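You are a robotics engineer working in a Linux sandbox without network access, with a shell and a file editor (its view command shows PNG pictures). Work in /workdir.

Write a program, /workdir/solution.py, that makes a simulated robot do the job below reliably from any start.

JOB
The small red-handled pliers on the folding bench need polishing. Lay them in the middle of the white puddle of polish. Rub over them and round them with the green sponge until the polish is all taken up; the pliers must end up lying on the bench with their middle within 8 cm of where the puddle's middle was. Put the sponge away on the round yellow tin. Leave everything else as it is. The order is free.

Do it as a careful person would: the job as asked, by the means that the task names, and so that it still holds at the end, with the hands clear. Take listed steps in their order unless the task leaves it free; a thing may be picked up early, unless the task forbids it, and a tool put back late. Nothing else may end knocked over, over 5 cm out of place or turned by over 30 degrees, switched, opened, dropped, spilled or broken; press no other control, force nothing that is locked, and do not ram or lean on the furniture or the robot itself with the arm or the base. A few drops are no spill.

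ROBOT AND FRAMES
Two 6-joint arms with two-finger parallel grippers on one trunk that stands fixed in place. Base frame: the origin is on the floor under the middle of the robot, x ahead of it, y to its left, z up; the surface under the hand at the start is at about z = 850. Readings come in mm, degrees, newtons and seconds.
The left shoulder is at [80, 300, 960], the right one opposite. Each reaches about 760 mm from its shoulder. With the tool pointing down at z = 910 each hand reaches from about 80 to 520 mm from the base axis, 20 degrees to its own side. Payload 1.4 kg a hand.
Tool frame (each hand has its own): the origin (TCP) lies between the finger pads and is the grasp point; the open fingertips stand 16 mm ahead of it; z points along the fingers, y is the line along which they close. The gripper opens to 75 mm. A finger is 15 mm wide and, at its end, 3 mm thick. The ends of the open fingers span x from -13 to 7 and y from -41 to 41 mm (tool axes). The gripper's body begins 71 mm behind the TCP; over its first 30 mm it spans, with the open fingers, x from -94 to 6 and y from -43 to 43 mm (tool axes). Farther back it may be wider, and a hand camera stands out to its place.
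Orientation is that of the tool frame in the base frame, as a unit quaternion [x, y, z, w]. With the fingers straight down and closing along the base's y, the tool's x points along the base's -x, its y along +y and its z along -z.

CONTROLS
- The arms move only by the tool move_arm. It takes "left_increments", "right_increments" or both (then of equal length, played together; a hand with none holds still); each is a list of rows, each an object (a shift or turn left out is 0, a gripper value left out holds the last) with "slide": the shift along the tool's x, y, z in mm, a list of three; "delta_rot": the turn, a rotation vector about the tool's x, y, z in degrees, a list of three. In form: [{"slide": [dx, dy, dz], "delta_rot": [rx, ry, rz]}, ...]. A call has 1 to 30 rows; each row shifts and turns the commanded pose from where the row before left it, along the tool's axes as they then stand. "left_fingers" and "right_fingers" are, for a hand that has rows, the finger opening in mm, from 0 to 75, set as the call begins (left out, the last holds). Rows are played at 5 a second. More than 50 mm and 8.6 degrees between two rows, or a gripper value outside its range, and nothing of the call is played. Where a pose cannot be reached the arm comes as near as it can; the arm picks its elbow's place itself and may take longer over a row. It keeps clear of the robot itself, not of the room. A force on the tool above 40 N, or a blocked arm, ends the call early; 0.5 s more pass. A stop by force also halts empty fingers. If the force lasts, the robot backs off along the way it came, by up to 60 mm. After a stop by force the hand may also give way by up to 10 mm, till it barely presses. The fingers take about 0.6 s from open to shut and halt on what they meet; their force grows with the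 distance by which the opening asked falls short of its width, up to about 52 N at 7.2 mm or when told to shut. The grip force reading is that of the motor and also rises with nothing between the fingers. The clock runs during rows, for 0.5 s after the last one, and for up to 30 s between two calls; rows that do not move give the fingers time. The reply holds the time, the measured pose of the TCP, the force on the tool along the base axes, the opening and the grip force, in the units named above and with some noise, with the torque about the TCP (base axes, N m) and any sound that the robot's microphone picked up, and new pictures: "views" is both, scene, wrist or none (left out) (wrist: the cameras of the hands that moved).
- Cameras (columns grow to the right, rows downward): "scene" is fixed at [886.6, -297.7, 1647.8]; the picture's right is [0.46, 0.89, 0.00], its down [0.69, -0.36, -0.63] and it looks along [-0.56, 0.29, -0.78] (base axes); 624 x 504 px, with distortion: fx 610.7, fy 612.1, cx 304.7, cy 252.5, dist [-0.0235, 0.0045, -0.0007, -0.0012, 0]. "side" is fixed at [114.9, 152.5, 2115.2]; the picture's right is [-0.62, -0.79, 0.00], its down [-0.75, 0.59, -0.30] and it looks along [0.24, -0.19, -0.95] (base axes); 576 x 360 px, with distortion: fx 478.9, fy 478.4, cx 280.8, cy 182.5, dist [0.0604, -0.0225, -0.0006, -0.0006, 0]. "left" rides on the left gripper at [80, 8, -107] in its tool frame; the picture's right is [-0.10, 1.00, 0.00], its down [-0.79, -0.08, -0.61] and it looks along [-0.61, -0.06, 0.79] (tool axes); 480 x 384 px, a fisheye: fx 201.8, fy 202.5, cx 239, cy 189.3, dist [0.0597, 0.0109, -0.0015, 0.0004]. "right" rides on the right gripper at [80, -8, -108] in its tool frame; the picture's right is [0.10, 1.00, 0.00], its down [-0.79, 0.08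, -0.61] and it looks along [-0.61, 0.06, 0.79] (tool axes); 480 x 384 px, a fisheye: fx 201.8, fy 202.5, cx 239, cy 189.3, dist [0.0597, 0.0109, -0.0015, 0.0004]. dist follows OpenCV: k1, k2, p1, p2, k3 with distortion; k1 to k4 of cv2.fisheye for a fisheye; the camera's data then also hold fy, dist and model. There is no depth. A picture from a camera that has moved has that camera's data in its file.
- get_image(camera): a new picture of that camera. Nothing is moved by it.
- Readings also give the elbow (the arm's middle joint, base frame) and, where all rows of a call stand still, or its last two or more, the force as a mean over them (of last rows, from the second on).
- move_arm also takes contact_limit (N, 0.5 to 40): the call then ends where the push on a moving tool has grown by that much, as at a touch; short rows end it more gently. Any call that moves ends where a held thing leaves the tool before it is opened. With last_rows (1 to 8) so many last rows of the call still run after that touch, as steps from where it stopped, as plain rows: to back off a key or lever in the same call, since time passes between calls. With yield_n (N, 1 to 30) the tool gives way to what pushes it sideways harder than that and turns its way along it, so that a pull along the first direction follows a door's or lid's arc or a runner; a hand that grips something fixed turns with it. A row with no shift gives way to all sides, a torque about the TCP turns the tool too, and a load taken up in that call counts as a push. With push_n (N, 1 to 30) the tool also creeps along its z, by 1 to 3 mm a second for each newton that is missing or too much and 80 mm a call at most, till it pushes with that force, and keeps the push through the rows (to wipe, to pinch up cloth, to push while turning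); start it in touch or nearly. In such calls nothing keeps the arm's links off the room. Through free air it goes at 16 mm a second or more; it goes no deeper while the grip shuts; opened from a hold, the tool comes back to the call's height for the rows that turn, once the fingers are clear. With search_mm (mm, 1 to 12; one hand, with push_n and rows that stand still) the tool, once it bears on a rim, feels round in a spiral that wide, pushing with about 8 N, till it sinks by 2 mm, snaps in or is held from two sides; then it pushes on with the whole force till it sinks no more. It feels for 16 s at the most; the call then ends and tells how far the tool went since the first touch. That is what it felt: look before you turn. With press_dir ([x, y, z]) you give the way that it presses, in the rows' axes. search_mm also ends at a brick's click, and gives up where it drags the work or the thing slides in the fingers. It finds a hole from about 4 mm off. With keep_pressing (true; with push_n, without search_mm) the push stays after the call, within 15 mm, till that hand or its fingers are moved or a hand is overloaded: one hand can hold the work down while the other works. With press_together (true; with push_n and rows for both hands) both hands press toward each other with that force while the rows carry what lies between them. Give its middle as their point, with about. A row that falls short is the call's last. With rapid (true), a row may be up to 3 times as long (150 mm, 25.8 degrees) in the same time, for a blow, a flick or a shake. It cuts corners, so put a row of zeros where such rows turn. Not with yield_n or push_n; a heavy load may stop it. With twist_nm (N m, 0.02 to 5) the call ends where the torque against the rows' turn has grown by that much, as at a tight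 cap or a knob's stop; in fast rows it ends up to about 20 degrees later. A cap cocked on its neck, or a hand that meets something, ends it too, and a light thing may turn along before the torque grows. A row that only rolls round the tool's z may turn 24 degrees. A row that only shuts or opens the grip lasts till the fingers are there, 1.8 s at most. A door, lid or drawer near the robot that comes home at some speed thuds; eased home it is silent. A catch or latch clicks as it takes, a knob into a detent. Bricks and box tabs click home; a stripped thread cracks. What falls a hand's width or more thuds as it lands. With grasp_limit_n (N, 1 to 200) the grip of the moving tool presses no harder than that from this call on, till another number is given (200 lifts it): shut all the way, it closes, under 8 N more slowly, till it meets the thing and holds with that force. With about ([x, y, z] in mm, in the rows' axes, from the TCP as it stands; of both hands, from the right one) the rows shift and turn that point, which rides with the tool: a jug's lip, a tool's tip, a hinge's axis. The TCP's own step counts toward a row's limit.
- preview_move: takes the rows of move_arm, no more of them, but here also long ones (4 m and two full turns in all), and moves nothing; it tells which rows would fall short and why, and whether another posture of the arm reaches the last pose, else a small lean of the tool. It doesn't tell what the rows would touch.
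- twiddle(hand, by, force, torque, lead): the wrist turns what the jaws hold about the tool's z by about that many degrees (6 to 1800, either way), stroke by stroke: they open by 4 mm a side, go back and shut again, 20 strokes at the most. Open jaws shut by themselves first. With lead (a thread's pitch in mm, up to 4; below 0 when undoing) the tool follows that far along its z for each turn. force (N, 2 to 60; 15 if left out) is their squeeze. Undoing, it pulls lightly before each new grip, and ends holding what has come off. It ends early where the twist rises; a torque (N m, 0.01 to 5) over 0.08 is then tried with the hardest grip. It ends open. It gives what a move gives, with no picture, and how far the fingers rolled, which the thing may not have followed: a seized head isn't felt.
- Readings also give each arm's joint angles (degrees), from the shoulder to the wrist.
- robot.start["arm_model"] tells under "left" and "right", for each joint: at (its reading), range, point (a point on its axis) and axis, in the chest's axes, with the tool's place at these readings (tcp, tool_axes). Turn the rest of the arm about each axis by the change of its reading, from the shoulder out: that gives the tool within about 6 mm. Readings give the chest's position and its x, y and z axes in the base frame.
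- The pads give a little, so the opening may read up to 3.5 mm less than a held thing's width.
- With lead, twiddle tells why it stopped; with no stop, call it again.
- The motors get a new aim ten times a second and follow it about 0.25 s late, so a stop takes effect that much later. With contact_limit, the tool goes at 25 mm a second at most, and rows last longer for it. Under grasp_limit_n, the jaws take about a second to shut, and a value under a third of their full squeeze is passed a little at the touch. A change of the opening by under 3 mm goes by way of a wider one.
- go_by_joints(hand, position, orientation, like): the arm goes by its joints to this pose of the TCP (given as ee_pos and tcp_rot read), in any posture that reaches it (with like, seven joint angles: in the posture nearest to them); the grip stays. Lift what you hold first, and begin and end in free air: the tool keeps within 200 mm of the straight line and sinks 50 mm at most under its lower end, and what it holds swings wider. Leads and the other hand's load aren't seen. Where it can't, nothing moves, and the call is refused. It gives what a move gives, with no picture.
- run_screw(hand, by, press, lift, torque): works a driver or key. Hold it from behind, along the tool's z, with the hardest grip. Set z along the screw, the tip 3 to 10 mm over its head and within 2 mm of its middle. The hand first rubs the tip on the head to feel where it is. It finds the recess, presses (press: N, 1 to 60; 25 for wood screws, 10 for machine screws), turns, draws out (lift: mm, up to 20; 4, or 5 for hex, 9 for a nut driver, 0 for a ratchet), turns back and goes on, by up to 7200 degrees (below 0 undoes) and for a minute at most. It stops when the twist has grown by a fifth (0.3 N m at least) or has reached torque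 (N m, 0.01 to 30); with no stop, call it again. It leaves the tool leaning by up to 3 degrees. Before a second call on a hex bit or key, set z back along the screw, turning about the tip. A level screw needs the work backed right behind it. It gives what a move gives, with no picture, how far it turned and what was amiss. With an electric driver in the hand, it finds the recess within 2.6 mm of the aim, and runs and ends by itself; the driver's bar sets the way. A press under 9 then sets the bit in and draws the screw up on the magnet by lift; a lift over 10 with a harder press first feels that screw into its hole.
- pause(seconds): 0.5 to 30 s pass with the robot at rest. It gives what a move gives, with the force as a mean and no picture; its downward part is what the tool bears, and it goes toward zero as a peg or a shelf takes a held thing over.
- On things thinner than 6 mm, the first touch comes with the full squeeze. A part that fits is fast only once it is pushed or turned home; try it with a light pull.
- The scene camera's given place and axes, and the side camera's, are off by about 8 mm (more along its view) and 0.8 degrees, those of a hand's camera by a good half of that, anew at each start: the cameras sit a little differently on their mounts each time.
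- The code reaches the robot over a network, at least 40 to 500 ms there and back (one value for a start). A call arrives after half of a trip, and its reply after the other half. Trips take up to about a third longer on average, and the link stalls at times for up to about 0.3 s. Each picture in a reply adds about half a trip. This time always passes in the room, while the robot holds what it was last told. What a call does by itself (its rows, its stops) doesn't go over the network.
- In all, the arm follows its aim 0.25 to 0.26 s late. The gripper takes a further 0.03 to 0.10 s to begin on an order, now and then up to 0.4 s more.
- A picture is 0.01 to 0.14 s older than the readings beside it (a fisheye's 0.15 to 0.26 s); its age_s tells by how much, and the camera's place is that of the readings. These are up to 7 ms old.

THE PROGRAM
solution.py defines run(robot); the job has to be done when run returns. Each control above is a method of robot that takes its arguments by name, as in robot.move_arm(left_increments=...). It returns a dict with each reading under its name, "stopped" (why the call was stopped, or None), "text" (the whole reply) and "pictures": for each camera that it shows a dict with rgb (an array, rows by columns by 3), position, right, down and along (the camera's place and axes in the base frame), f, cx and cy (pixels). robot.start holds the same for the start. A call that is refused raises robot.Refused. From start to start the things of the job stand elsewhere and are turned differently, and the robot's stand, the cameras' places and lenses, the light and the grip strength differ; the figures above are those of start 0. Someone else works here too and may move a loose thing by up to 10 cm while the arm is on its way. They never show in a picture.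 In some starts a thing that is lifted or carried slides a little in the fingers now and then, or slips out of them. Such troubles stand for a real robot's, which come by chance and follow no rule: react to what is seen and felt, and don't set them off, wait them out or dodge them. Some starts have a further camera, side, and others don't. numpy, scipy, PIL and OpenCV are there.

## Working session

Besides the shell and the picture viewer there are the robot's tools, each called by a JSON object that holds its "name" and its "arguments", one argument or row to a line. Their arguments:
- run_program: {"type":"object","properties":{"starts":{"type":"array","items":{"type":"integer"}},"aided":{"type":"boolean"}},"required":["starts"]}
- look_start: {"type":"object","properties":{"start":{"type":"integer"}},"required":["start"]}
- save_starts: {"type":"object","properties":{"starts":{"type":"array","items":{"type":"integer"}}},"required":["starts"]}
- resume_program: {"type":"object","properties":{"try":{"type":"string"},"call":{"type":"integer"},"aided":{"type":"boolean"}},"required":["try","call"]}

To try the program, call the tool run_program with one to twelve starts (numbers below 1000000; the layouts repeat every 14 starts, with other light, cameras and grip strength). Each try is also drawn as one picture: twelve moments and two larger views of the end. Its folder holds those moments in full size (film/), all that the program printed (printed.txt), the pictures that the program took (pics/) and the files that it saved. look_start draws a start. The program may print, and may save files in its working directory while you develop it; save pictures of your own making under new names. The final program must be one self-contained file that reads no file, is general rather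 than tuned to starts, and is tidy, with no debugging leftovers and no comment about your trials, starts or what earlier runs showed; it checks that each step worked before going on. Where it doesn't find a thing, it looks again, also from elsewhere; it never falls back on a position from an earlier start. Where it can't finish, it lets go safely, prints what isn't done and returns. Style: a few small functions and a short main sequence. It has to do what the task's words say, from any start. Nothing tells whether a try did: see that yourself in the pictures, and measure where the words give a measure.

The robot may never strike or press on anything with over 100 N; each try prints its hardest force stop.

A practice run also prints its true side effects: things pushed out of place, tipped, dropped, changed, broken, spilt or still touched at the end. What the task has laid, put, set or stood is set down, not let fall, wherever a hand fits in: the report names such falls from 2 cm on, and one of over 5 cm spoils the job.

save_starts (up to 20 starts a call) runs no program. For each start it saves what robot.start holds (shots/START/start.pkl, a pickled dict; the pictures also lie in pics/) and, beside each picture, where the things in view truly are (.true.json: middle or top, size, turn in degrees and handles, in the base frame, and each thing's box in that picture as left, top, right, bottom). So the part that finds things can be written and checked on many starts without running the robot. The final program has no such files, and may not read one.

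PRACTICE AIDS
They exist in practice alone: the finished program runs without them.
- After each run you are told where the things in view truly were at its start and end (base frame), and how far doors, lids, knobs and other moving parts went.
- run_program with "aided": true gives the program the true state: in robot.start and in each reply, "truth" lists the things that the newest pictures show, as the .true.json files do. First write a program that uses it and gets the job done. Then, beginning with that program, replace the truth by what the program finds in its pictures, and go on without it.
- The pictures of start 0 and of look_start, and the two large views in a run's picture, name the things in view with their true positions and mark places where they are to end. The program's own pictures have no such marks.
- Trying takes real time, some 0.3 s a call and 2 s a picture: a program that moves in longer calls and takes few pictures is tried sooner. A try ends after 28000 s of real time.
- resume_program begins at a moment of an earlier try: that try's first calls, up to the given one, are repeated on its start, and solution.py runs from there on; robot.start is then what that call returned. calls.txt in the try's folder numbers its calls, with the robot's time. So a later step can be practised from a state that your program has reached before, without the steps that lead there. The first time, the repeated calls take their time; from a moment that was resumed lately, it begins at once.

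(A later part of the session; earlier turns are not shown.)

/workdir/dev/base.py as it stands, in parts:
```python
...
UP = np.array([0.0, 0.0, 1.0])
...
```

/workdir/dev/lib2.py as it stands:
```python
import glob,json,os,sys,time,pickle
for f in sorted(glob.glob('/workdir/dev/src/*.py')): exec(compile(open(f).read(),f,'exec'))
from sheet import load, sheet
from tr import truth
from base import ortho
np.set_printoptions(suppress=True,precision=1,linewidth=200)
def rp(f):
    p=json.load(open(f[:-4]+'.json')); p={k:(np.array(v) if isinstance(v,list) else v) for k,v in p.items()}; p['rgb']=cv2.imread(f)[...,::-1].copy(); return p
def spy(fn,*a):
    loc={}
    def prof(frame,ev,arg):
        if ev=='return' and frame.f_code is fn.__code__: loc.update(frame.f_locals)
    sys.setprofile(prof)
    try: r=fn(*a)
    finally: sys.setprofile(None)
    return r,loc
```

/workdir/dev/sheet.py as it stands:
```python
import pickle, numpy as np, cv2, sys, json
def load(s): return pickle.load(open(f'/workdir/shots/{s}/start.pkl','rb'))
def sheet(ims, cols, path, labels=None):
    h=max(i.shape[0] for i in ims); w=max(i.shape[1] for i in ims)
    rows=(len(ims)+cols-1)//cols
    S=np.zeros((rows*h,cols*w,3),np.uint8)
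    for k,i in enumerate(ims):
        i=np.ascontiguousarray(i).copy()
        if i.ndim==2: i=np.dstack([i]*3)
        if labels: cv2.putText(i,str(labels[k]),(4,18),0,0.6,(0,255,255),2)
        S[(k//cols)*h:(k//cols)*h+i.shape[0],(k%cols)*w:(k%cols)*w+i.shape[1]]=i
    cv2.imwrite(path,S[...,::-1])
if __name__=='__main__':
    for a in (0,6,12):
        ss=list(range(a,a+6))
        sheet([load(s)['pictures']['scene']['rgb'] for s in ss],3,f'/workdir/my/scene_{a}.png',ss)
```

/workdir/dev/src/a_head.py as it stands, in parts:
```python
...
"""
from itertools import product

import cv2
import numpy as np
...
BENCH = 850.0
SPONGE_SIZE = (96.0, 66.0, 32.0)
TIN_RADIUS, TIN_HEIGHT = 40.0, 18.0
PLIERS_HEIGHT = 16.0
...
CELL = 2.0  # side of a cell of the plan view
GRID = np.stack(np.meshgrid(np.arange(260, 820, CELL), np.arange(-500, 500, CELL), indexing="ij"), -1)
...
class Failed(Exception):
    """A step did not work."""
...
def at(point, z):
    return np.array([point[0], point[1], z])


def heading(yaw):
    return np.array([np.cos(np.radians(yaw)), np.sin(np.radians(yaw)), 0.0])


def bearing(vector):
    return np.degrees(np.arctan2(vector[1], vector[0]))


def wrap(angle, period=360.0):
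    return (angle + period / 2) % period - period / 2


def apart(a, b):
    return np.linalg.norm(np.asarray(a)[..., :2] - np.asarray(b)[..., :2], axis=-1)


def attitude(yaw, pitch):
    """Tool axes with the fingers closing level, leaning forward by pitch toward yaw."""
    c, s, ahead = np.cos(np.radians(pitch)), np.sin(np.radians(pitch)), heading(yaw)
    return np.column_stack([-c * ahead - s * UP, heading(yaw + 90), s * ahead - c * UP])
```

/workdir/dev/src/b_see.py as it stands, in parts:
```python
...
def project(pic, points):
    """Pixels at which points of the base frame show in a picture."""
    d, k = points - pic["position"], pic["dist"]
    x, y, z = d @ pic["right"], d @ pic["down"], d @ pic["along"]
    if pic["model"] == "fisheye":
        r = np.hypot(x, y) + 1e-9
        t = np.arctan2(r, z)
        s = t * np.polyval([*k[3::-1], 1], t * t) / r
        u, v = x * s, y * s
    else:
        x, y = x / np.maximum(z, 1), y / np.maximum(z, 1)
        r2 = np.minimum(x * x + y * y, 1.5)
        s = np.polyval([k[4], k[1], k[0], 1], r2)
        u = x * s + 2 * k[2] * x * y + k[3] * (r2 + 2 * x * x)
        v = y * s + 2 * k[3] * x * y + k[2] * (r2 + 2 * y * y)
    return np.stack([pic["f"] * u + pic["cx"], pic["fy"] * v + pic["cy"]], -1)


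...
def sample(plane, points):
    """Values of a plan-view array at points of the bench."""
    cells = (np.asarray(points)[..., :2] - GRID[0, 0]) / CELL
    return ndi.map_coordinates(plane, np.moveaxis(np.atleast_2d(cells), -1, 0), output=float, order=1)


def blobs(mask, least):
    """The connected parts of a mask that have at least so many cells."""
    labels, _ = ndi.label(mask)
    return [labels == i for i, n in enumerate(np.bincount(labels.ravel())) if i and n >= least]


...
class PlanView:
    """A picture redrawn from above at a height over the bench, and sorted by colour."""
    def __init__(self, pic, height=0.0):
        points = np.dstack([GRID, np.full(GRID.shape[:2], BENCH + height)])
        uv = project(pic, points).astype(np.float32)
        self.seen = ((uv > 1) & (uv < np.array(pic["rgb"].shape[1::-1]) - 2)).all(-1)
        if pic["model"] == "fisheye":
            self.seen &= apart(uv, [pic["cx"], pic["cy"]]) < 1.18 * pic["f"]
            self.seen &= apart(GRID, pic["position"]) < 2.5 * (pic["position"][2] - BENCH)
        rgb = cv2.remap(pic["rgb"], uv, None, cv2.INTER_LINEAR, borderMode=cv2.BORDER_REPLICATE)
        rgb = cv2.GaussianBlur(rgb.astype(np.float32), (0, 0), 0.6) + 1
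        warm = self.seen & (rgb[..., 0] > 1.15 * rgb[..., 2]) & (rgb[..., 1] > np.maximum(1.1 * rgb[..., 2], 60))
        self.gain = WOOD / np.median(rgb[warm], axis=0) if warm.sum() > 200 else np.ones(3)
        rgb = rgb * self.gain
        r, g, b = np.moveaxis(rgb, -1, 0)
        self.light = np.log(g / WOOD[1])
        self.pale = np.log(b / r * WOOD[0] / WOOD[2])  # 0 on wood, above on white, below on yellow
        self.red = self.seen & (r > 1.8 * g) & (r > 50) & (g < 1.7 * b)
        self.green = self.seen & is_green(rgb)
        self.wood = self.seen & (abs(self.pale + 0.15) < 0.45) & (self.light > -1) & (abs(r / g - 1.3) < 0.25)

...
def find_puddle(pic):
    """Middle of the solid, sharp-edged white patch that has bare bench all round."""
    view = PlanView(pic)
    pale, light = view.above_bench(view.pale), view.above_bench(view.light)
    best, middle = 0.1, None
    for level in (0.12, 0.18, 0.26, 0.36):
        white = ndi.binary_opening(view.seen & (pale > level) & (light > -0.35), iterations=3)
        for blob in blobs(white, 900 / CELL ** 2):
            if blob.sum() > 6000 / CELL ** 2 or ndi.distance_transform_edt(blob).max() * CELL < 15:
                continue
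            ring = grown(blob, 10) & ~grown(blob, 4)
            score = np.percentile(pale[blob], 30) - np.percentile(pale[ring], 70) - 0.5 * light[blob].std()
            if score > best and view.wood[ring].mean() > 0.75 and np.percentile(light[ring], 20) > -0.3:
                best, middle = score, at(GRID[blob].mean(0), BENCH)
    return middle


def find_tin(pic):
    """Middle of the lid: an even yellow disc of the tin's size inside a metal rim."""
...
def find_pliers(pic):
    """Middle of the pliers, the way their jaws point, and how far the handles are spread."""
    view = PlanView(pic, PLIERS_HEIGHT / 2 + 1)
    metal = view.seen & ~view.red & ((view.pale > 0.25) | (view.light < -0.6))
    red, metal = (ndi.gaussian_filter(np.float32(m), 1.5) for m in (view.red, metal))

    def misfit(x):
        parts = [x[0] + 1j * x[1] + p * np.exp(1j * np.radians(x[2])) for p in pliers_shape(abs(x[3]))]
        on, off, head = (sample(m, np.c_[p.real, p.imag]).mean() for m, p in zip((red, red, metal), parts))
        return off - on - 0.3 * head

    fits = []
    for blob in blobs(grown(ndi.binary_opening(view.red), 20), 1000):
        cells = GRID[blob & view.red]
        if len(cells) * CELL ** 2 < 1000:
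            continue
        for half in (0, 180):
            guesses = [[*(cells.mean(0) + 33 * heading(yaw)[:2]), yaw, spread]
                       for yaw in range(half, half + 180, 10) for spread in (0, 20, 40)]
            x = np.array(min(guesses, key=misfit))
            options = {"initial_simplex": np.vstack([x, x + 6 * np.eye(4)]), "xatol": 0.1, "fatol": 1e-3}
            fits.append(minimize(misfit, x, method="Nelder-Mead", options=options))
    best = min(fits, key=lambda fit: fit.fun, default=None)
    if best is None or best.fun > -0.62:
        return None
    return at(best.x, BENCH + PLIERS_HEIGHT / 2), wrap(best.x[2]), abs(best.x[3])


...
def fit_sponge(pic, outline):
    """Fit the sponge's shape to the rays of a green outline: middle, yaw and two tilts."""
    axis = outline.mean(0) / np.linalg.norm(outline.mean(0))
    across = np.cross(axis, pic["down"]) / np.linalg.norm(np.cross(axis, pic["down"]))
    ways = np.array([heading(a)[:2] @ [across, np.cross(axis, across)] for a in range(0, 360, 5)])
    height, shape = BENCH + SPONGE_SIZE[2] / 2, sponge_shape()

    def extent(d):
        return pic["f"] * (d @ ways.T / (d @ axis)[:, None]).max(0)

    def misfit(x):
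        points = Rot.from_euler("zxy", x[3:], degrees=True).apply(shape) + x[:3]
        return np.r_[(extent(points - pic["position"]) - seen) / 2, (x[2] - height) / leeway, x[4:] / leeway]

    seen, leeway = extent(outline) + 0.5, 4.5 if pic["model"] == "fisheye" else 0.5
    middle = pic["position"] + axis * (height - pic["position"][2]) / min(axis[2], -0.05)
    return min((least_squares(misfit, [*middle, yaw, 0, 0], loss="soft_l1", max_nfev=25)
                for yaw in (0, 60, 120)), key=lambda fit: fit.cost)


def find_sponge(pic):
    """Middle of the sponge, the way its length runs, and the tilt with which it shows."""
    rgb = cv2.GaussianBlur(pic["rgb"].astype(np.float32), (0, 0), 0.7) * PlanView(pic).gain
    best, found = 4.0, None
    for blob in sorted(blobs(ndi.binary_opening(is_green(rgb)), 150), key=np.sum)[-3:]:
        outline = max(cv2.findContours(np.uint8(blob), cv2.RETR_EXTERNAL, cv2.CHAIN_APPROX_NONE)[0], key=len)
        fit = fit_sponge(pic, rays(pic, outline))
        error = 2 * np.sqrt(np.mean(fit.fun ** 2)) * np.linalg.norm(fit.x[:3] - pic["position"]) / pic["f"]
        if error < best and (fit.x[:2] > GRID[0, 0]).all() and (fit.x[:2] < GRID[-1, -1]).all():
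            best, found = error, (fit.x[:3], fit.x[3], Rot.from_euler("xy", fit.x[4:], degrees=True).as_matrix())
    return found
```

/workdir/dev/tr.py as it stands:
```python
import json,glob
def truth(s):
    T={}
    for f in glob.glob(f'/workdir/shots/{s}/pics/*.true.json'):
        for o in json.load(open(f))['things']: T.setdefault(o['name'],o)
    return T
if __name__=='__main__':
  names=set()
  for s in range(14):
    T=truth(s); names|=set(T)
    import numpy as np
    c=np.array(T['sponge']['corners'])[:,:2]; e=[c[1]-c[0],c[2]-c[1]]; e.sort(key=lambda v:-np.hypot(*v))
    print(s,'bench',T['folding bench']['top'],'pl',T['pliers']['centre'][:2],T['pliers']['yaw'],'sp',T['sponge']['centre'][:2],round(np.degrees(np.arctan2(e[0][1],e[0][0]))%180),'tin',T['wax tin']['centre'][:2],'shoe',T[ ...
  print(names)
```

```bash
cd /workdir/dev; cat > ed.py <<'E'
def sub(f, *pairs):
    f='/workdir/dev/src/'+f; s=open(f).read()
    for a,b in zip(pairs[::2],pairs[1::2]):
        assert s.count(a)==1,(s.count(a),a)
        s=s.replace(a,b)
    open(f,'w').write(s)
E
python3 - <<'E'
from ed import sub
sub('b_see.py',
'''extent(outline) + 0.5,''','''extent(outline) + 0.9,''',
'''    best, found = 4.0, None''','''    best, found = 2.0 if pic["model"] == "fisheye" else 6.0, None''',
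'''        if pic["model"] == "fisheye":
            self.seen &= apart(uv''','''        self.seen = ndi.binary_erosion(self.seen, iterations=5)
        if pic["model"] == "fisheye":
            self.seen &= apart(uv''',
'''view.wood[ring].mean() > 0.75''','''view.wood[ring].mean() > 0.8''')
E
cat > src/c_hand.py <<'E'
def find_fingertips(brightness, expected):
    """Pixels of the two dark fingertips near where they are expected."""
    tips = []
    for u, v in expected.round().astype(int):
        patch = cv2.resize(np.float32(brightness[v - 25:v + 35, u - 25:u + 25]), None, fx=4, fy=4)
        dark, light = np.percentile(patch, [4, 70])
        finger = max(blobs(patch <= 0.6 * dark + 0.4 * light, 1), key=lambda blob: blob[-1].sum())
        rows, columns = np.nonzero(finger)
        tips.append([u - 25.4 + columns[rows < rows.min() + 12].mean() / 4, v - 25.4 + rows.min() / 4])
    return np.array(tips)


# ---------------------------------------------------------------- moving

class Arm:
    """Joint angles for a pose of the tool. A pose is x, y, z, yaw, pitch."""

    def __init__(self, start, side):
        model, chest = start["arm_model"][side], np.array(start["chest axes"])
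        points = np.array(model["point"]) @ chest + start["chest position"]
        axes, tool = np.array(model["axis"]) @ chest, (np.array(model["tool_axes"]) @ chest).T
        tcp = np.array(model["tcp"]) @ chest + start["chest position"]
        wrist = points[6] + axes[6] * ((points[5] - points[6]) @ axes[6])
        self.base = at(points[0], points[1, 2])
        self.wrist = tool.T @ (wrist - tcp)
        self.links = np.linalg.norm(np.diff([self.base, *points[[1, 3, 4]], wrist], axis=0), axis=1)
        self.senses = np.round([axes[0, 2], 1, 0, 1, 1, axes[5, 0], axes[6, 2]])
        self.limits = np.array(model["range"]).T - model["at"] + self.angles(tcp, tool)
        self.limits[:, 2] = -180, 180  # this joint is not built in
        self.limits[0, 3] = 8  # the elbow stays a little bent

    def angles(self, tcp, tool):
        offset, upper, fore, hand = self.links
        wrist = tcp + tool @ self.wrist - self.base
        out, side, along = heading(bearing(wrist)), heading(bearing(wrist) + 90), tool[:, 2]
        dip = np.arctan2(along @ out, along[2]) % (2 * np.pi)
        r, h = wrist @ out - offset - hand * np.sin(dip), wrist[2] - hand * np.cos(dip)
        elbow = np.arccos(np.clip((r * r + h * h - upper ** 2 - fore ** 2) / (2 * upper * fore), -1, 1))
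        shoulder = np.arctan2(r, h) - np.arctan2(fore * np.sin(elbow), upper + fore * np.cos(elbow))
        elbow -= max(0.0, np.hypot(r, h) - upper - fore) / 100  # below zero: out of reach by so much
        roll = bearing(np.cross(side, along) @ tool)
        pitches = np.degrees([shoulder, 0, elbow, dip - shoulder - elbow, np.arcsin(along @ side)])
        return self.senses * [bearing(wrist), *pitches, roll]

    def ease(self, pose):
        """Degrees left to the nearest joint limit; below zero the pose cannot be reached."""
        angles = self.angles(np.array(pose[:3]), attitude(*pose[3:]))
        return min((angles - self.limits[0]).min(), (self.limits[1] - angles).min())

    def outward(self, point):
        return bearing(np.array(point[:2]) - self.base[:2])

    def within_reach(self, pose):
        """The pose, drawn in toward the shoulder as far as it takes to reach it."""
        back = np.r_[heading(self.outward(pose)), 0, 0]
        return next((p for p in pose - np.outer(np.arange(0, 100, 2), back) if self.ease(p) >= 0), pose)


class Hand(Arm):
    """One arm with its gripper and camera. aim is the pose commanded, tcp the place reached."""

    def __init__(self, robot, side):
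        super().__init__(robot.start, side)
        self.robot, self.side = robot, side
        self.read(robot.start)
        self.trim = np.eye(3)  # makes up for how the hand droops and twists unread
        self.rest_aim()
        self.holds = None
        self.brightest = robot.start["pictures"][side]["rgb"].max(-1)
        self.camera_offset = np.zeros(3)

    def read(self, reply):
        self.tcp = np.array(reply[self.side + "_ee_pos"])
        self.tool = Rot.from_quat(reply[self.side + "_tcp_rot"]).as_matrix()
        self.width = reply[self.side + "_gripper_width"]
        self.squeeze = reply[self.side + "_grip_force"]

    def rest_aim(self):
        """Take the measured pose as the commanded one, as the robot does after a stop."""
        tool = self.tool @ self.trim.T
        yaw = bearing(tool[:, 1]) - 90
        self.aim = np.r_[self.tcp, yaw, bearing([-tool[2, 2], tool[:, 2] @ heading(yaw)])]
        self.sent = self.tcp, self.tool

    def rows_to(self, pose, speed):
        """Rows for a straight way to a pose, with the wrist turning the way that it can."""
        start, end = (np.r_[p[:3], self.outward(p) + wrap(p[3] - self.outward(p)), p[4]] for p in (self.aim, pose))
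        length = max(np.linalg.norm((end - start)[:3]) / (speed / 5), np.linalg.norm((end - start)[3:]) / 6)
        rows = []
        for step in np.linspace(start, end, int(length) + 2)[1:]:
            self.aim = self.within_reach(step)
            goal = attitude(*self.aim[3:]) @ self.trim
            shift, turn = self.aim[:3] - self.sent[0], Rot.from_matrix(self.sent[1].T @ goal).as_rotvec(degrees=True)
            parts = int(max(np.linalg.norm(shift) / 48, np.linalg.norm(turn) / 8)) + 1
            for _ in range(parts):
                place, tool = self.sent
                rows.append({"slide": (shift @ tool / parts).tolist(), "delta_rot": (turn / parts).tolist()})
                self.sent = place + shift / parts, tool @ Rot.from_rotvec(turn / parts, degrees=True).as_matrix()
        return rows

    def play(self, rows, **options):
        for i in range(0, len(rows), 30):
            reply = self.robot.move_arm(**{self.side + "_increments": rows[i:i + 30]}, **options)
            self.read(reply)
            if reply["stopped"]:
                self.rest_aim()
                return reply["stopped"]
        return None

    def move(self, *poses, speed=150):
        """Go through the poses; fail if the way is blocked or the held thing is lost."""
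        stopped = self.play([row for pose in poses for row in self.rows_to(pose, speed)] + [{"slide": [0, 0, 0]}])
        if self.holds and not self.feels(self.holds):
            lost, self.holds = self.holds, None
            raise Failed(f"the {lost} slipped out of the {self.side} hand")
        if stopped:
            raise Failed(f"the {self.side} hand was {stopped}")

    def settle(self, pose, within=2.0, speed=150):
        """Go to a pose and make up for what the soft joints fall short of it."""
        pose = self.within_reach(pose)
        self.move(pose, speed=speed)
        for _ in range(3):
            if np.linalg.norm((pose[:3] - self.tcp) * [1, 1, 0.5]) > within:
                self.shift(0.8 * (pose[:3] - self.tcp))

    def shift(self, by, speed=40):
        self.move(self.aim + [*by, 0, 0], speed=speed)

    def rise(self, z):
        if self.aim[2] < z:
            self.move(np.r_[self.tcp[:2], z, self.aim[3:]], speed=60)

    def touch_down(self, point):
        """Come down over a point, which is where the TCP should stop, until the hand bears on something."""
        self.shift(point + 6 * UP - self.tcp)
        self.shift(point - self.tcp)
        for _ in range(7):
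            before = self.tcp[2]
            self.shift(-5 * UP)
            if before - self.tcp[2] < 2 and self.tcp[2] - self.aim[2] > 8:
                break
        return self.tcp[2] - point[2]

    def fingers(self, width):
        for _ in range(3):
            if not self.play([{"slide": [0, 0, 0]}] * 4, grasp_limit_n=40, **{self.side + "_fingers": width}):
                break

    def feels(self, thing):
        return self.width > 12 and self.squeeze > 5

    def look(self):
        """A picture from the hand's camera, whose place is corrected by where it shows the fingertips."""
        reply = self.robot.move_arm(**{self.side + "_increments": [{"slide": [0, 0, 0]}]}, views="wrist")
        self.read(reply)
        pic = reply["pictures"][self.side]
        if self.width > 73.5:
            self.brightest = np.maximum(self.brightest, pic["rgb"].max(-1))
            tips = find_fingertips(self.brightest, project(pic, self.tcp + FINGERTIPS @ self.tool.T))
            fit = least_squares(lambda offset: (project(pic, self.tcp + (FINGERTIPS - offset) @ self.tool.T) - tips).ravel(), np.zeros(3))
            if abs(fit.fun).max() < 1.5 and np.linalg.norm(fit.x) < 20:
                self.camera_offset = fit.x
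        return dict(pic, position=pic["position"] + self.tool @ self.camera_offset)


E
cat > t_reach.py <<'E'
from lib2 import *
st=load(0); L,R=Arm(st,'left'),Arm(st,'right')
print(L.limits,L.links)
for s in range(14):
    T=truth(s); b=T['folding bench']['top']; P=np.array([b[0]-168,b[1]+240,850])
    tin=np.array(T['wax tin']['centre']); pl=np.array(T['pliers']['centre']); py=T['pliers']['yaw']
    c=np.array(T['sponge']['corners'])[:,:2]; e=[c[1]-c[0],c[2]-c[1]]; e.sort(key=lambda v:-np.hypot(*v)); sy=bearing(e[0]); sp=T['sponge']['centre']
    f=lambda arm,p,z,yaw,back,ps: [int(arm.ease([*(at(p,z)-back*heading(yaw)),yaw,pt])) for pt in ps]
    ps=(35,40,45,50)
    psi=L.outward(P)+90
    print(s,'sp',f(L,sp,872,sy,8,ps),f(L,sp,872,sy+180,8,ps),'P',f(L,P,872,L.outward(P),8,ps),'tin',f(L,tin,890,L.outward(tin),8,ps),'| pl',f(R,pl,865,py,10,(0,15,30,40)),f(R,pl,865,py+180,-10,(0,15,30)),'lay',int(psi),f(R,P,865,psi,10,(15,30,40)))
E
python3 t_reach.py; python3 t_see.py 0 60 | grep -v "^[0-9]* \[.*\[\]$"
```

```text
[[-148.   -88.  -180.     8.   -74.2  -88.  -118. ]
 [ 173.   118.   180.   161.2  101.8   88.   118. ]] [ 20.  264.  252.2  74. ]
0 sp [66, 60, 54, 48] [-61, -74, -86, -98] P [-40, -28, -17, 4] tin [-43, -31, -19, -8] | pl [25, 47, 56, 44] [-58, -59, -59] lay 47 [14, 48, 63]
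1 sp [22, 20, 19, 16] [9, 5, 1, -4] P [52, 61, 68, 75] tin [58, 66, 73, 72] | pl [-56, -57, -58, -59] [27, 49, 53] lay 56 [-9, 45, 62]
2 sp [47, 42, 36, 31] [-60, -61, -61, -61] P [52, 61, 68, 75] tin [49, 58, 66, 73] | pl [4, 34, 58, 68] [-33, -36, -45] lay 56 [-9, 45, 62]
3 sp [56, 53, 48, 43] [-22, -25, -29, -32] P [38, 49, 58, 65] tin [38, 49, 58, 66] | pl [27, 44, 59, 50] [-20, -25, -31] lay 51 [24, 53, 69]
4 sp [4, 0, -3, -8] [26, 23, 19, 15] P [38, 49, 58, 65] tin [56, 64, 71, 74] | pl [12, 35, 55, 61] [-21, -25, -32] lay 51 [24, 53, 69]
5 sp [45, 48, 45, 40] [-13, -19, -34, -44] P [38, 49, 58, 65] tin [68, 65, 59, 53] | pl [-6, -12, -19, -25] [22, 37, 51] lay 51 [24, 53, 69]
6 sp [62, 60, 56, 52] [-39, -51, -62, -73] P [52, 61, 68, 75] tin [65, 72, 65, 59] | pl [-53, -54, -56, -57] [23, 46, 59] lay 56 [-9, 45, 62]
7 sp [-53, -65, -77, -88] [65, 65, 60, 55] P [52, 61, 68, 75] tin [-20, -8, 23, 36] | pl [21, 42, 63, 56] [-31, -35, -40] lay 56 [-9, 45, 62]
8 sp [53, 48, 43, 38] [-43, -45, -46, -57] P [31, 43, 53, 61] tin [63, 72, 72, 65] | pl [20, 25, 28, 28] [21, 15, 8] lay 58 [-33, 15, 41]
9 sp [15, 13, 11, 8] [8, 5, 1, -3] P [62, 70, 75, 69] tin [64, 73, 69, 63] | pl [-7, -17, -50, -72] [-19, 19, 40] lay 60 [-24, 30, 50]
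10 sp [31, 29, 26, 23] [1, -1, -5, -10] P [38, 49, 58, 65] tin [-21, -9, 21, 35] | pl [-60, -60, -61, -61] [29, 50, 50] lay 51 [24, 53, 69]
11 sp [-9, -13, -17, -21] [43, 45, 43, 38] P [52, 61, 68, 75] tin [31, 43, 53, 61] | pl [-18, -15, -13, -14] [-13, -17, -24] lay 56 [-9, 45, 62]
12 sp [42, 37, 32, 27] [-54, -55, -55, -56] P [52, 61, 68, 75] tin [33, 45, 54, 62] | pl [12, 6, -2, -8] [26, 34, 40] lay 56 [-9, 45, 62]
13 sp [-28, -31, -34, -47] [60, 56, 52, 47] P [38, 49, 58, 65] tin [-22, -10, 21, 35] | pl [4, 34, 58, 67] [-31, -35, -44] lay 51 [24, 53, 69]
0 scene no pliers 0
0 side no pliers 0.52
2 scene sponge 38.888893867784276
11 side no sponge
12 scene no sponge
14 scene no sponge
15 scene no puddle
16 scene no puddle
20 side no pliers 0
24 scene no sponge
25 side no sponge
27 scene sponge 43.86630186787493
27 scene tin 42.41200039821013
28 scene pliers [np.float64(377.0757232053899), np.float64(-95.50244717368827), np.float64(0.00041710406325300804), np.float64(64.68926554414818)]
28 side no pliers 0.48
31 scene no sponge
33 scene no sponge
39 scene sponge 43.932624904736294
39 scene tin 41.10960958218893
39 side no sponge
42 side pliers [np.float64(66.66371807142552), np.float64(165.3919321751286), np.float64(8.692672486217287), np.float64(73.12238632507353)]
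43 scene no tin 0.12662278
44 scene no sponge
48 scene no sponge
52 scene no sponge
53 side no sponge
56 side pliers [np.float64(63.68080187120241), np.float64(167.69210945103214), np.float64(9.467224031899812), np.float64(80.5510769092934)]
58 scene no puddle
pl 116 [[0.5, 4.2, 13.1, 31.6, 377.1], [-95.5, -1.8, -0.0, 2.4, 167.7], [0.0, 0.0, 0.2, 1.1, 9.5], [64.7, 80.3, 114.4, 119.2, 120.7]]
sp 108 [[0.8, 1.7, 10.1, 22.2, 43.9], [0.5, 1.1, 1.8, 3.4, 5.5]]
tin 119 [[0.0, 2.1, 10.0, 23.1, 42.4], [16.8, 18.9, 35.2, 60.4, 72.8], [0.3, 1.1, 3.6, 7.7, 12.0]]
pu 117 [[10.6, 13.6, 25.6, 29.9, 31.1]]
2 [515.2  -8.9 850. ] [(2, 'scene', array([557.1, -10.2, 850. ]))]
77.41782736778259
```

```bash
cd /workdir/dev; python3 - <<'E'
from ed import sub
s=open('src/a_head.py').read()
s=s[:s.index('def attitude')]+'''def attitude(yaw, pitch, lean):
    """Tool axes: from straight down, the fingers pitch forward toward yaw and lean to its left."""
    return Rot.from_euler("ZXY", [yaw, lean, 180 - pitch], degrees=True).as_matrix()


def raised(pose, by):
    return pose + [0, 0, by, 0, 0, 0]


class Grip(NamedTuple):
    """How a hand takes a thing: the TCP behind and above its middle, and the hand's angles to it."""
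    back: float
    above: float
    turn: float
    pitch: float
    lean: float = 0.0

    def pose(self, middle, yaw):
        """The hand's pose (x, y, z, yaw, pitch, lean) when the thing lies so."""
        return np.r_[middle - self.back * heading(yaw) + self.above * UP, yaw + self.turn, self.pitch, self.lean]


'''
s=s.replace("from itertools import product\n","from itertools import product\nfrom typing import NamedTuple\n")
open('src/a_head.py','w').write(s)
sub('b_see.py','best.fun > -0.62','best.fun > -0.75','< 2.5 * (pic','< 4 * (pic')
sub('c_hand.py','A pose is x, y, z, yaw, pitch.','A pose is x, y, z, yaw, pitch, lean.',
'heading(self.outward(pose)), 0, 0]','heading(self.outward(pose)), 0, 0, 0]',
'''        tool = self.tool @ self.trim.T
        yaw = bearing(tool[:, 1]) - 90
        self.aim = np.r_[self.tcp, yaw, bearing([-tool[2, 2], tool[:, 2] @ heading(yaw)])]
''','''        yaw, lean, pitch = Rot.from_matrix(self.tool @ self.trim.T).as_euler("ZXY", degrees=True)
        self.aim = np.r_[self.tcp, yaw, wrap(180 - pitch), lean]
''',
'self.outward(p)), p[4]]','self.outward(p)), p[4:]]',
'[*by, 0, 0]','[*by, 0, 0, 0]')
E
cat > src/d_job.py <<'E'
# ---------------------------------------------------------------- the job

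TRAVEL = BENCH + 115  # an empty hand passes over everything near at this height
STEADYING = Grip(back=60, above=7, turn=0, pitch=40)  # at the handles' ends, out of the sponge's way


class Job:
    def __init__(self, robot):
        self.robot = robot
        self.rubber, self.holder = Hand(robot, "left"), Hand(robot, "right")
        self.cameras = [name for name in ("scene", "side") if name in robot.start["pictures"]]

    def picture(self, camera):
        return self.robot.get_image(camera=camera)["pictures"][camera]

    def park(self, hand):
        hand.rise(TRAVEL)
        hand.move(np.r_[at(hand.base, TRAVEL + 20) + [220, 0, 0], 0, 10, 0])

    def hover(self, hand, pose):
        """Bring an empty hand to a pose, passing over the things on the way."""
        if apart(hand.aim, pose) > 70 or abs(wrap(hand.aim[3] - pose[3])) > 30:
            hand.rise(TRAVEL)
            hand.move(raised(pose, max(0, TRAVEL - pose[2])))
        hand.settle(pose, speed=80)

    def locate(self, find, name):
        """Find a thing with the fixed cameras or else, from above the bench, with a free hand's."""
        for camera in self.cameras:
            if (found := find(self.picture(camera))) is not None:
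                return found
        for hand in (h for h in (self.holder, self.rubber) if not h.holds):
            inward = -np.sign(hand.base[1])
            for turn, out in ((20, 400), (40, 470), (0, 470), (20, 520)):
                self.hover(hand, np.r_[at(hand.base, TRAVEL + 20) + out * heading(inward * turn), inward * turn, 25, 0])
                if (found := find(hand.look())) is not None:
                    break
            self.park(hand)
            if found is not None:
                return found
        raise Failed(f"the {name} cannot be seen")

    def survey(self):
        for hand in (self.holder, self.rubber):
            self.park(hand)
        pliers, yaw, _ = self.locate(find_pliers, "pliers")
        sponge = self.locate(find_sponge, "sponge")[0]
        self.tin = self.locate(find_tin, "tin")
        self.puddle = self.locate(find_puddle, "puddle")
        if (pliers[1] - sponge[1]) * self.holder.base[1] < 0:
            self.holder, self.rubber = self.rubber, self.holder
        wood = np.any([PlanView(self.picture(camera)).wood for camera in self.cameras], axis=0)
        self.edge = GRID[np.argmax(wood[:, 150:350].mean(1) > 0.6), 0, 0]
        clear = wood | (GRID[..., 0] < self.edge + 25) | (apart(GRID, sponge) < 85) | (apart(GRID, self.puddle) < 60)
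        for along in (-60, 0, 60):
            clear |= apart(GRID, pliers + along * heading(yaw)) < 60
        self.room = ndi.distance_transform_edt(~ndi.binary_opening(~clear, iterations=5)) * CELL
        hand = self.holder
        for height in (80, 45):
            self.hover(hand, np.r_[self.puddle + height * UP, hand.outward(self.puddle), 28, 0])
            if (found := find_puddle(hand.look())) is not None:
                self.puddle = found
        self.rub_yaw = self.rubber.outward(self.puddle)
        self.lay_yaw = self.rub_yaw - 90 * np.sign(self.holder.base[1])

    def plan_pliers(self, middle, yaw):
        """A grip on the pliers and where to lay them: in the puddle, or first where they can be taken better."""
        hand = self.holder
        goals = [(0, at(self.puddle, middle[2]), self.lay_yaw)]
        for swing, out, turn in product((-15, 0, 15), (390, 430), (-85, -70, 70, 85)):
            way = hand.outward(middle) + swing
            spot = at(hand.base + out * heading(way), middle[2])
            body = spot + np.outer((-85, -40, 0, 40, 85), heading(way + turn))
            gap = min(sample(self.room, body).min(), body[:, 0].min() - self.edge, apart(body, self.puddle).min() - 50)
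            goals.append((15 + 0.2 * max(0, 45 - gap) + 0.01 * apart(spot, middle), spot, way + turn))
        grips = [Grip(10, 7, *angles) for angles in product((0, 180), (30, 20, 40, 10, 0), (0, 4, -4, 8, -8))]

        def cost(plan):
            grip, (extra, spot, spot_yaw) = plan
            ease = min(hand.ease(grip.pose(middle, yaw)), hand.ease(raised(grip.pose(spot, spot_yaw), 20)))
            return extra + 2 * abs(grip.lean) - min(ease, 15) - 10 * min(ease, 0)

        grip, (_, spot, spot_yaw) = min(product(grips, goals), key=cost)
        return grip, spot, spot_yaw

    def take_pliers(self, grip, middle, yaw):
        hand = self.holder
        for height in (70, 40, 40, 40):
            self.hover(hand, raised(grip.pose(middle, yaw), height))
            found = find_pliers(hand.look())
            if found is None or abs(wrap(found[1] - yaw)) > 30 or apart(found[0], middle) > 60:
                raise Failed("the pliers are not where they were seen")
            off = apart(found[0], middle)
            middle, yaw, _ = found
            if height < 50 and off < 10:
                break
        pose = grip.pose(middle, yaw)
        hand.settle(raised(pose, 25), speed=60)
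        hand.touch_down(pose[:3])
        hand.fingers(0)
        if not 35 < hand.width < 62:
            raise Failed("the fingers did not close on both handles")
        hand.holds, hand.grip = "pliers", grip._replace(above=hand.tcp[2] - middle[2])

    def carry_pliers(self, spot, yaw):
        hand = self.holder
        pose = hand.grip.pose(at(spot, BENCH + PLIERS_HEIGHT / 2), yaw)
        hand.rise(pose[2] + 36)
        hand.settle(raised(pose, 28), speed=100)
        hand.touch_down(pose[:3])

    def let_go(self, hand):
        hand.holds = None
        hand.fingers(75)
        hand.rise(hand.tcp[2] + 65)

    def lay_pliers(self):
        hand = self.holder
        found = self.locate(find_pliers, "pliers")
        for _ in range(4):
            middle, yaw, _ = found
            grip, spot, spot_yaw = self.plan_pliers(middle, yaw)
            self.take_pliers(grip, middle, yaw)
            self.carry_pliers(spot, spot_yaw)
            self.let_go(hand)
            if (found := find_pliers(hand.look())) is None:
                break
            if apart(found[0], self.puddle) < 20:
                return self.park(hand)
        raise Failed("the pliers do not lie in the puddle")

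    def plan_sponge(self, middle, yaw):
        """A grip, and which way round, with which the sponge stays flat at the puddle and on the tin."""
        hand = self.rubber

        def cost(plan):
            grip, way = plan
            poses = (raised(grip.pose(middle, way), 30), grip.pose(at(self.puddle, middle[2]), self.rub_yaw),
                     grip.pose(at(self.tin, middle[2] + TIN_HEIGHT), hand.outward(self.tin)))
            eases = np.array([hand.ease(pose) for pose in poses])
            gap = sample(self.room, poses[0][:3] - 135 * heading(way))[0] if poses[0][0] - 135 * heading(way)[0] > self.edge else 99
            return (0.4 * grip.pitch + 0.3 * grip.back + 0.3 * max(0, 40 - gap)
                    - np.minimum(eases, (12, 35, 25)).sum() - 10 * min(eases[0] - 3, 0))

        grips = [Grip(back, 5, 0, pitch) for back, pitch in product((6, 14, 20), (35, 40, 45, 49))]
        return min(product(grips, (yaw, yaw + 180)), key=cost)

    def take_sponge(self):
        hand = self.rubber
        middle, yaw, _ = self.locate(find_sponge, "sponge")
        grip, yaw = self.plan_sponge(middle, yaw)
        for height in (80, 34, 32, 32, 32):
            self.hover(hand, raised(grip.pose(middle, yaw), height))
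            found = find_sponge(hand.look())
            if found is None or apart(found[0], middle) > 70:
                raise Failed("the sponge is not where it was seen")
            shown, shown_yaw, tilt = found
            hand.trim = hand.tool.T @ tilt @ hand.tool
            middle, yaw = hand.tcp + (shown - hand.tcp) @ tilt, yaw + wrap(shown_yaw - yaw, 180)
            middle[2] = BENCH + SPONGE_SIZE[2] / 2
            if height < 50 and apart(grip.pose(middle, yaw), hand.tcp) < 5 and abs(wrap(yaw - hand.aim[3])) < 3:
                break
        pose = grip.pose(middle, yaw)
        for height in (26, 20, 12, 5, 0):
            hand.shift(pose[:3] + height * UP - hand.tcp)
        hand.fingers(28)
        if not hand.feels("sponge"):
            raise Failed("the fingers did not close on the sponge")
        hand.holds, hand.grip = "sponge", grip
        hand.rise(pose[2] + 50)

    def sponge_over(self, spot, height):
        """The rubbing hand's pose with the sponge's underside at a height over a spot of the bench."""
        return self.rubber.grip.pose(at(spot, BENCH + height + SPONGE_SIZE[2] / 2), self.rub_yaw)

    def spot(self, along, across):
        """A place by the puddle: along the pliers toward their jaws, and across them away from the sponge's arm."""
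        return self.puddle + along * heading(self.lay_yaw) + across * heading(self.rub_yaw)

    def rub(self, path, height=0.0):
        """Press the sponge down at the first place of a path, draw it along the path and lift it."""
        hand = self.rubber
        spots = [self.spot(*place) for place in path]
        hand.settle(self.sponge_over(spots[0], 38), within=3, speed=100)
        sunk = hand.touch_down(hand.within_reach(self.sponge_over(spots[0], height))[:3])
        hand.move(*(self.sponge_over(spot, height + sunk - 18) for spot in spots), speed=45)
        hand.rise(self.sponge_over(spots[-1], 45)[2])

    def steady_pliers(self):
        middle, yaw, _ = self.locate(find_pliers, "pliers")
        self.take_pliers(STEADYING, middle, yaw)

    def inspect(self):
        hand = self.rubber
        hand.move(self.sponge_over(self.spot(10, 30), 55), speed=100)
        hand.look()
        hand.move(self.sponge_over(self.spot(10, -140), 45), speed=100)
        for camera in self.cameras:
            self.picture(camera)

    def polish(self):
        self.take_sponge()
        self.rubber.move(self.sponge_over(self.spot(20, -150), 45), speed=100)
        self.steady_pliers()
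        self.inspect()
        self.rub([(25, 0), (70, 0)] * 3 + [(45, 0)], PLIERS_HEIGHT)
        for across in (-70, 70):
            self.rub([(20, across), (55, across)] * 2)
        self.inspect()
        self.carry_pliers(self.spot(-42, 56), self.lay_yaw)
        self.inspect()
        self.rub([(0, -8)])
        self.inspect()
        for _ in range(2):
            self.rub([(0, -8), (-25, -8), (25, -8), (25, -35), (-25, -35), (-25, -8), (0, -8)])
            self.inspect()
        self.carry_pliers(self.puddle, self.lay_yaw)
        self.let_go(self.holder)
        self.park(self.holder)

    def put_sponge_away(self):
        hand = self.rubber
        self.tin = self.locate(find_tin, "tin")
        for _ in range(2):
            pose = hand.grip.pose(self.tin + SPONGE_SIZE[2] / 2 * UP, hand.outward(self.tin))
            hand.settle(raised(pose, 42), speed=100)
            if (found := find_tin(hand.look())) is not None:
                self.tin = found
        pose = hand.within_reach(hand.grip.pose(self.tin + SPONGE_SIZE[2] / 2 * UP, hand.outward(self.tin)))
        hand.touch_down(pose[:3])
        self.let_go(hand)
        find_sponge(hand.look())
        self.park(hand)


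def run(robot):
    job = Job(robot)
    job.survey()
    job.lay_pliers()
    job.polish()
    job.put_sponge_away()
E
cat > logger.py <<'E'


# ======== development logger
import time as _time, pickle as _pickle
np.set_printoptions(suppress=True, precision=1, linewidth=220)
_S = {"depth": 0, "t": 0, "truth": {}, "log": open("log.txt", "w"), "pic": "", "last": {}}
def _fmt(x):
    if isinstance(x, Hand): return x.side
    if isinstance(x, Job) or callable(x): return ""
    if isinstance(x, dict): return "<%s>" % x.get("tag", "")
    if isinstance(x, np.ndarray):
        if x.shape == (3, 3): return "rot" + str(Rot.from_matrix(x).as_rotvec(degrees=True))
        return str(x) if x.size < 12 else "arr%s" % (x.shape,)
    if isinstance(x, (tuple, list)): return "(" + ",".join(_fmt(y) for y in x[:8]) + ")"
    if isinstance(x, float): return "%.1f" % x
    return str(x)[:60]
def _say(s):
    _S["log"].write("%6.1f %s%s\n" % (_S["t"], "  " * _S["depth"], s)); _S["log"].flush()
def _traced(f, name, enter):
    def g(*a, **k):
        args = " ".join(_fmt(x) for x in a)
        if enter: _say(name + " " + args); _S["depth"] += 1
        try: r = f(*a, **k)
        except Exception as e:
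            if not getattr(e, "said", 0): _say("!! %s: %s" % (name, e)); e.said = 1
            raise
        finally:
            if enter: _S["depth"] -= 1
        if a and isinstance(a[0], Hand):
            h = a[0]; _say("%s %s -> %s | aim %s lag %s w %.1f sq %.1f F %s%s" % (name, args if name != "move" else h.side, _fmt(r), h.aim, h.tcp - h.aim[:3], h.width, h.squeeze, _S["last"].get(h.side + "_contact_force"), " cam %s" % h.camera_offset if name == "look" else ""))
        elif r is not None or not enter: _say("%s %s -> %s" % (name, "" if enter else args, _fmt(r)))
        return r
    g.__name__ = name
    return g
for _n in [n for n in globals() if n.startswith("find_") and n != "find_fingertips"]: globals()[_n] = _traced(globals()[_n], _n, False)
for _n in [n for n, v in vars(Job).items() if callable(v) and n not in ("__init__", "picture", "spot", "sponge_over", "hover", "gap")]: setattr(Job, _n, _traced(getattr(Job, _n), _n, True))
for _n in ("settle", "touch_down", "fingers", "look", "move"): setattr(Hand, _n, _traced(getattr(Hand, _n), _n, False))
class _Spy:
    def __init__(self, robot): self._r = robot; self.start = robot.start; self.Refused = robot.Refused; self.n = 0; self.pics = {}
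    def __getattr__(self, name):
        def call(**k):
            r = getattr(self._r, name)(**k); self.n += 1
            if "time_s" in r:
                _S["t"] = r["time_s"]; _S["last"] = r
                for s in ("left", "right"):
                    if np.linalg.norm(r[s + "_contact_force"]) > 22: _say("!! force %s %s" % (s, r[s + "_contact_force"]))
            for l in r["text"].split("\n"):
                if not l.startswith(("left", "right", "chest", "time_s", "taken")) and l.strip(): _say("!! text (call %d): %s" % (self.n, l[:200]))
            for c, p in r.get("pictures", {}).items():
                p["tag"] = "%d_%s" % (self.n, c); self.pics[p["tag"]] = p
            for o in r.get("truth", []):
                if o["name"] in ("pliers", "sponge", "wax tin"):
                    s = "%s %s" % (o["centre"], [o.get(k) for k in ("yaw", "tilt", "top_z") if k in o])
                    if _S["truth"].get(o["name"]) != s: _S["truth"][o["name"]] = s; _say("   TRUE %s %s" % (o["name"], s))
            return r
        return call
_run = run
def run(robot):
    spy = _Spy(robot)
    try: _run(spy)
    finally:
        _pickle.dump({t: dict(p, rgb=cv2.imencode(".png", p["rgb"])[1]) for t, p in spy.pics.items()}, open("pics.pkl", "wb"))
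E
cat > mk.sh <<'E'
#!/bin/bash
cd /workdir/dev; if [ "$1" = final ]; then cat src/*.py > ../solution.py; else cat src/*.py logger.py $1 > ../solution.py; fi; python3 -m py_compile ../solution.py
E
chmod +x mk.sh; ./mk.sh
cat >> lib2.py <<'E'
def rundir(n): return sorted(glob.glob(f'/workdir/runs/{int(n):03d}_*'))[-1]
def runpics(n):
    P=pickle.load(open(rundir(n)+'/pics.pkl','rb'))
    return {t:dict(p,rgb=cv2.imdecode(p['rgb'],1)) for t,p in P.items()}
E
cat > lg.sh <<'E'
#!/bin/bash
grep -v "${2:-move \|settle \|locate\|park}" /workdir/runs/$(printf %03d $1)_*/log.txt | sed -e 's/\.0\b//g' -e 's/\. / /g' -e 's/  */ /g' -e 's/\[ /[/g' -e 's/ \]/]/g' | cut -c1-${3:-170}
E
chmod +x lg.sh; df -h /workdir | tail -1
```

```text
/dev/vda        252G  1.7G   80G   3% /
```

{"name": "run_program", "arguments": {
  "starts": [3],
  "aided": true
}}

```text
start 3: the program crashed; ended at 89 s after 58 calls; force stops 0; side effects: wax sponge is still touched; picture: runs/008_start3/film.png
truly, at the start (base frame, mm): pliers middle [428.0, -176.0, 858.0], turned -18.0 degrees; folding bench top [688.0, -300.0, 850.0], turned -90.0 degrees; sponge middle [433.0, 175.0, 866.0]; wax tin middle [613.0, 130.0, 859.0], turned 59.0 degrees; shoe middle [508.0, 381.0, 887.0], turned -90.0 degrees; shoe middle [508.0, 499.0, 887.0], turned -90.0 degrees; shoe dryer dial middle [738.0, 255.0, 914.0], turned to 0.0 degrees (shut 0.0, open 90.0); ironing pad middle [578.0, -700.0, 854.0], turned -90.0 degrees; tea towel middle [578.0, -703.0, 859.0], its own corners [[429.0, -506.0, 859.0], [429.0, -868.0, 862.0], [709.0, -887.0, 860.0], [708.0, -526.0, 865.0]], 100% lying open
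truly, at the end (base frame, mm): pliers middle [525.0, -57.0, 858.0], turned 54.0 degrees; folding bench top [688.0, -300.0, 850.0], turned -90.0 degrees; sponge middle [434.0, 176.0, 907.0]; wax tin middle [613.0, 130.0, 859.0], turned 59.0 degrees; shoe middle [508.0, 381.0, 887.0], turned -90.0 degrees; shoe dryer dial middle [738.0, 255.0, 914.0], turned to 0.0 degrees (shut 0.0, open 90.0); shoe middle [508.0, 499.0, 887.0], turned -90.0 degrees
truly, parts that move: shoe dryer dial turns from 0 (shut) to 90 (open) degrees: 0 at the start, 0 to 0 on the way, 0 at the end
Traceback (most recent call last):
  File "solution.py", line 739, in run
    try: _run(spy)
         ~~~~^^^^^
  File "solution.py", line 678, in run
    job.polish()
    ~~~~~~~~~~^^
  File "solution.py", line 702, in g
    try: r = f(*a, **k)
             ~^^^^^^^^^
  File "solution.py", line 640, in polish
    self.take_sponge()
    ~~~~~~~~~~~~~~~~^^
  File "solution.py", line 702, in g
    try: r = f(*a, **k)
             ~^^^^^^^^^
  File "solution.py", line 608, in take_sponge
    hand.rise(pose[2] + 50)
    ~~~~~~~~~^^^^^^^^^^^^^^
  File "solution.py", line 404, in rise
    self.move(np.r_[self.tcp[:2], z, self.aim[3:]], speed=60)
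    ~~~~~~~~~^^^^^^^^^^^^^^^^^^^^^^^^^^^^^^^^^^^^^^^^^^^^^^^^
  File "solution.py", line 702, in g
    try: r = f(*a, **k)
             ~^^^^^^^^^
  File "solution.py", line 389, in move
    raise Failed(f"the {self.side} hand was {stopped}")
<run_path>.Failed: the left hand was stopped in row 6 (left hand): the held thing left the tool; the commanded pose is now the measured one
```

```bash
cd /workdir/dev; ./lg.sh 6 "move \|settle \|locate\|park\|look" 140
```

```text
grep: /workdir/runs/006_*/log.txt: No such file or directory
```

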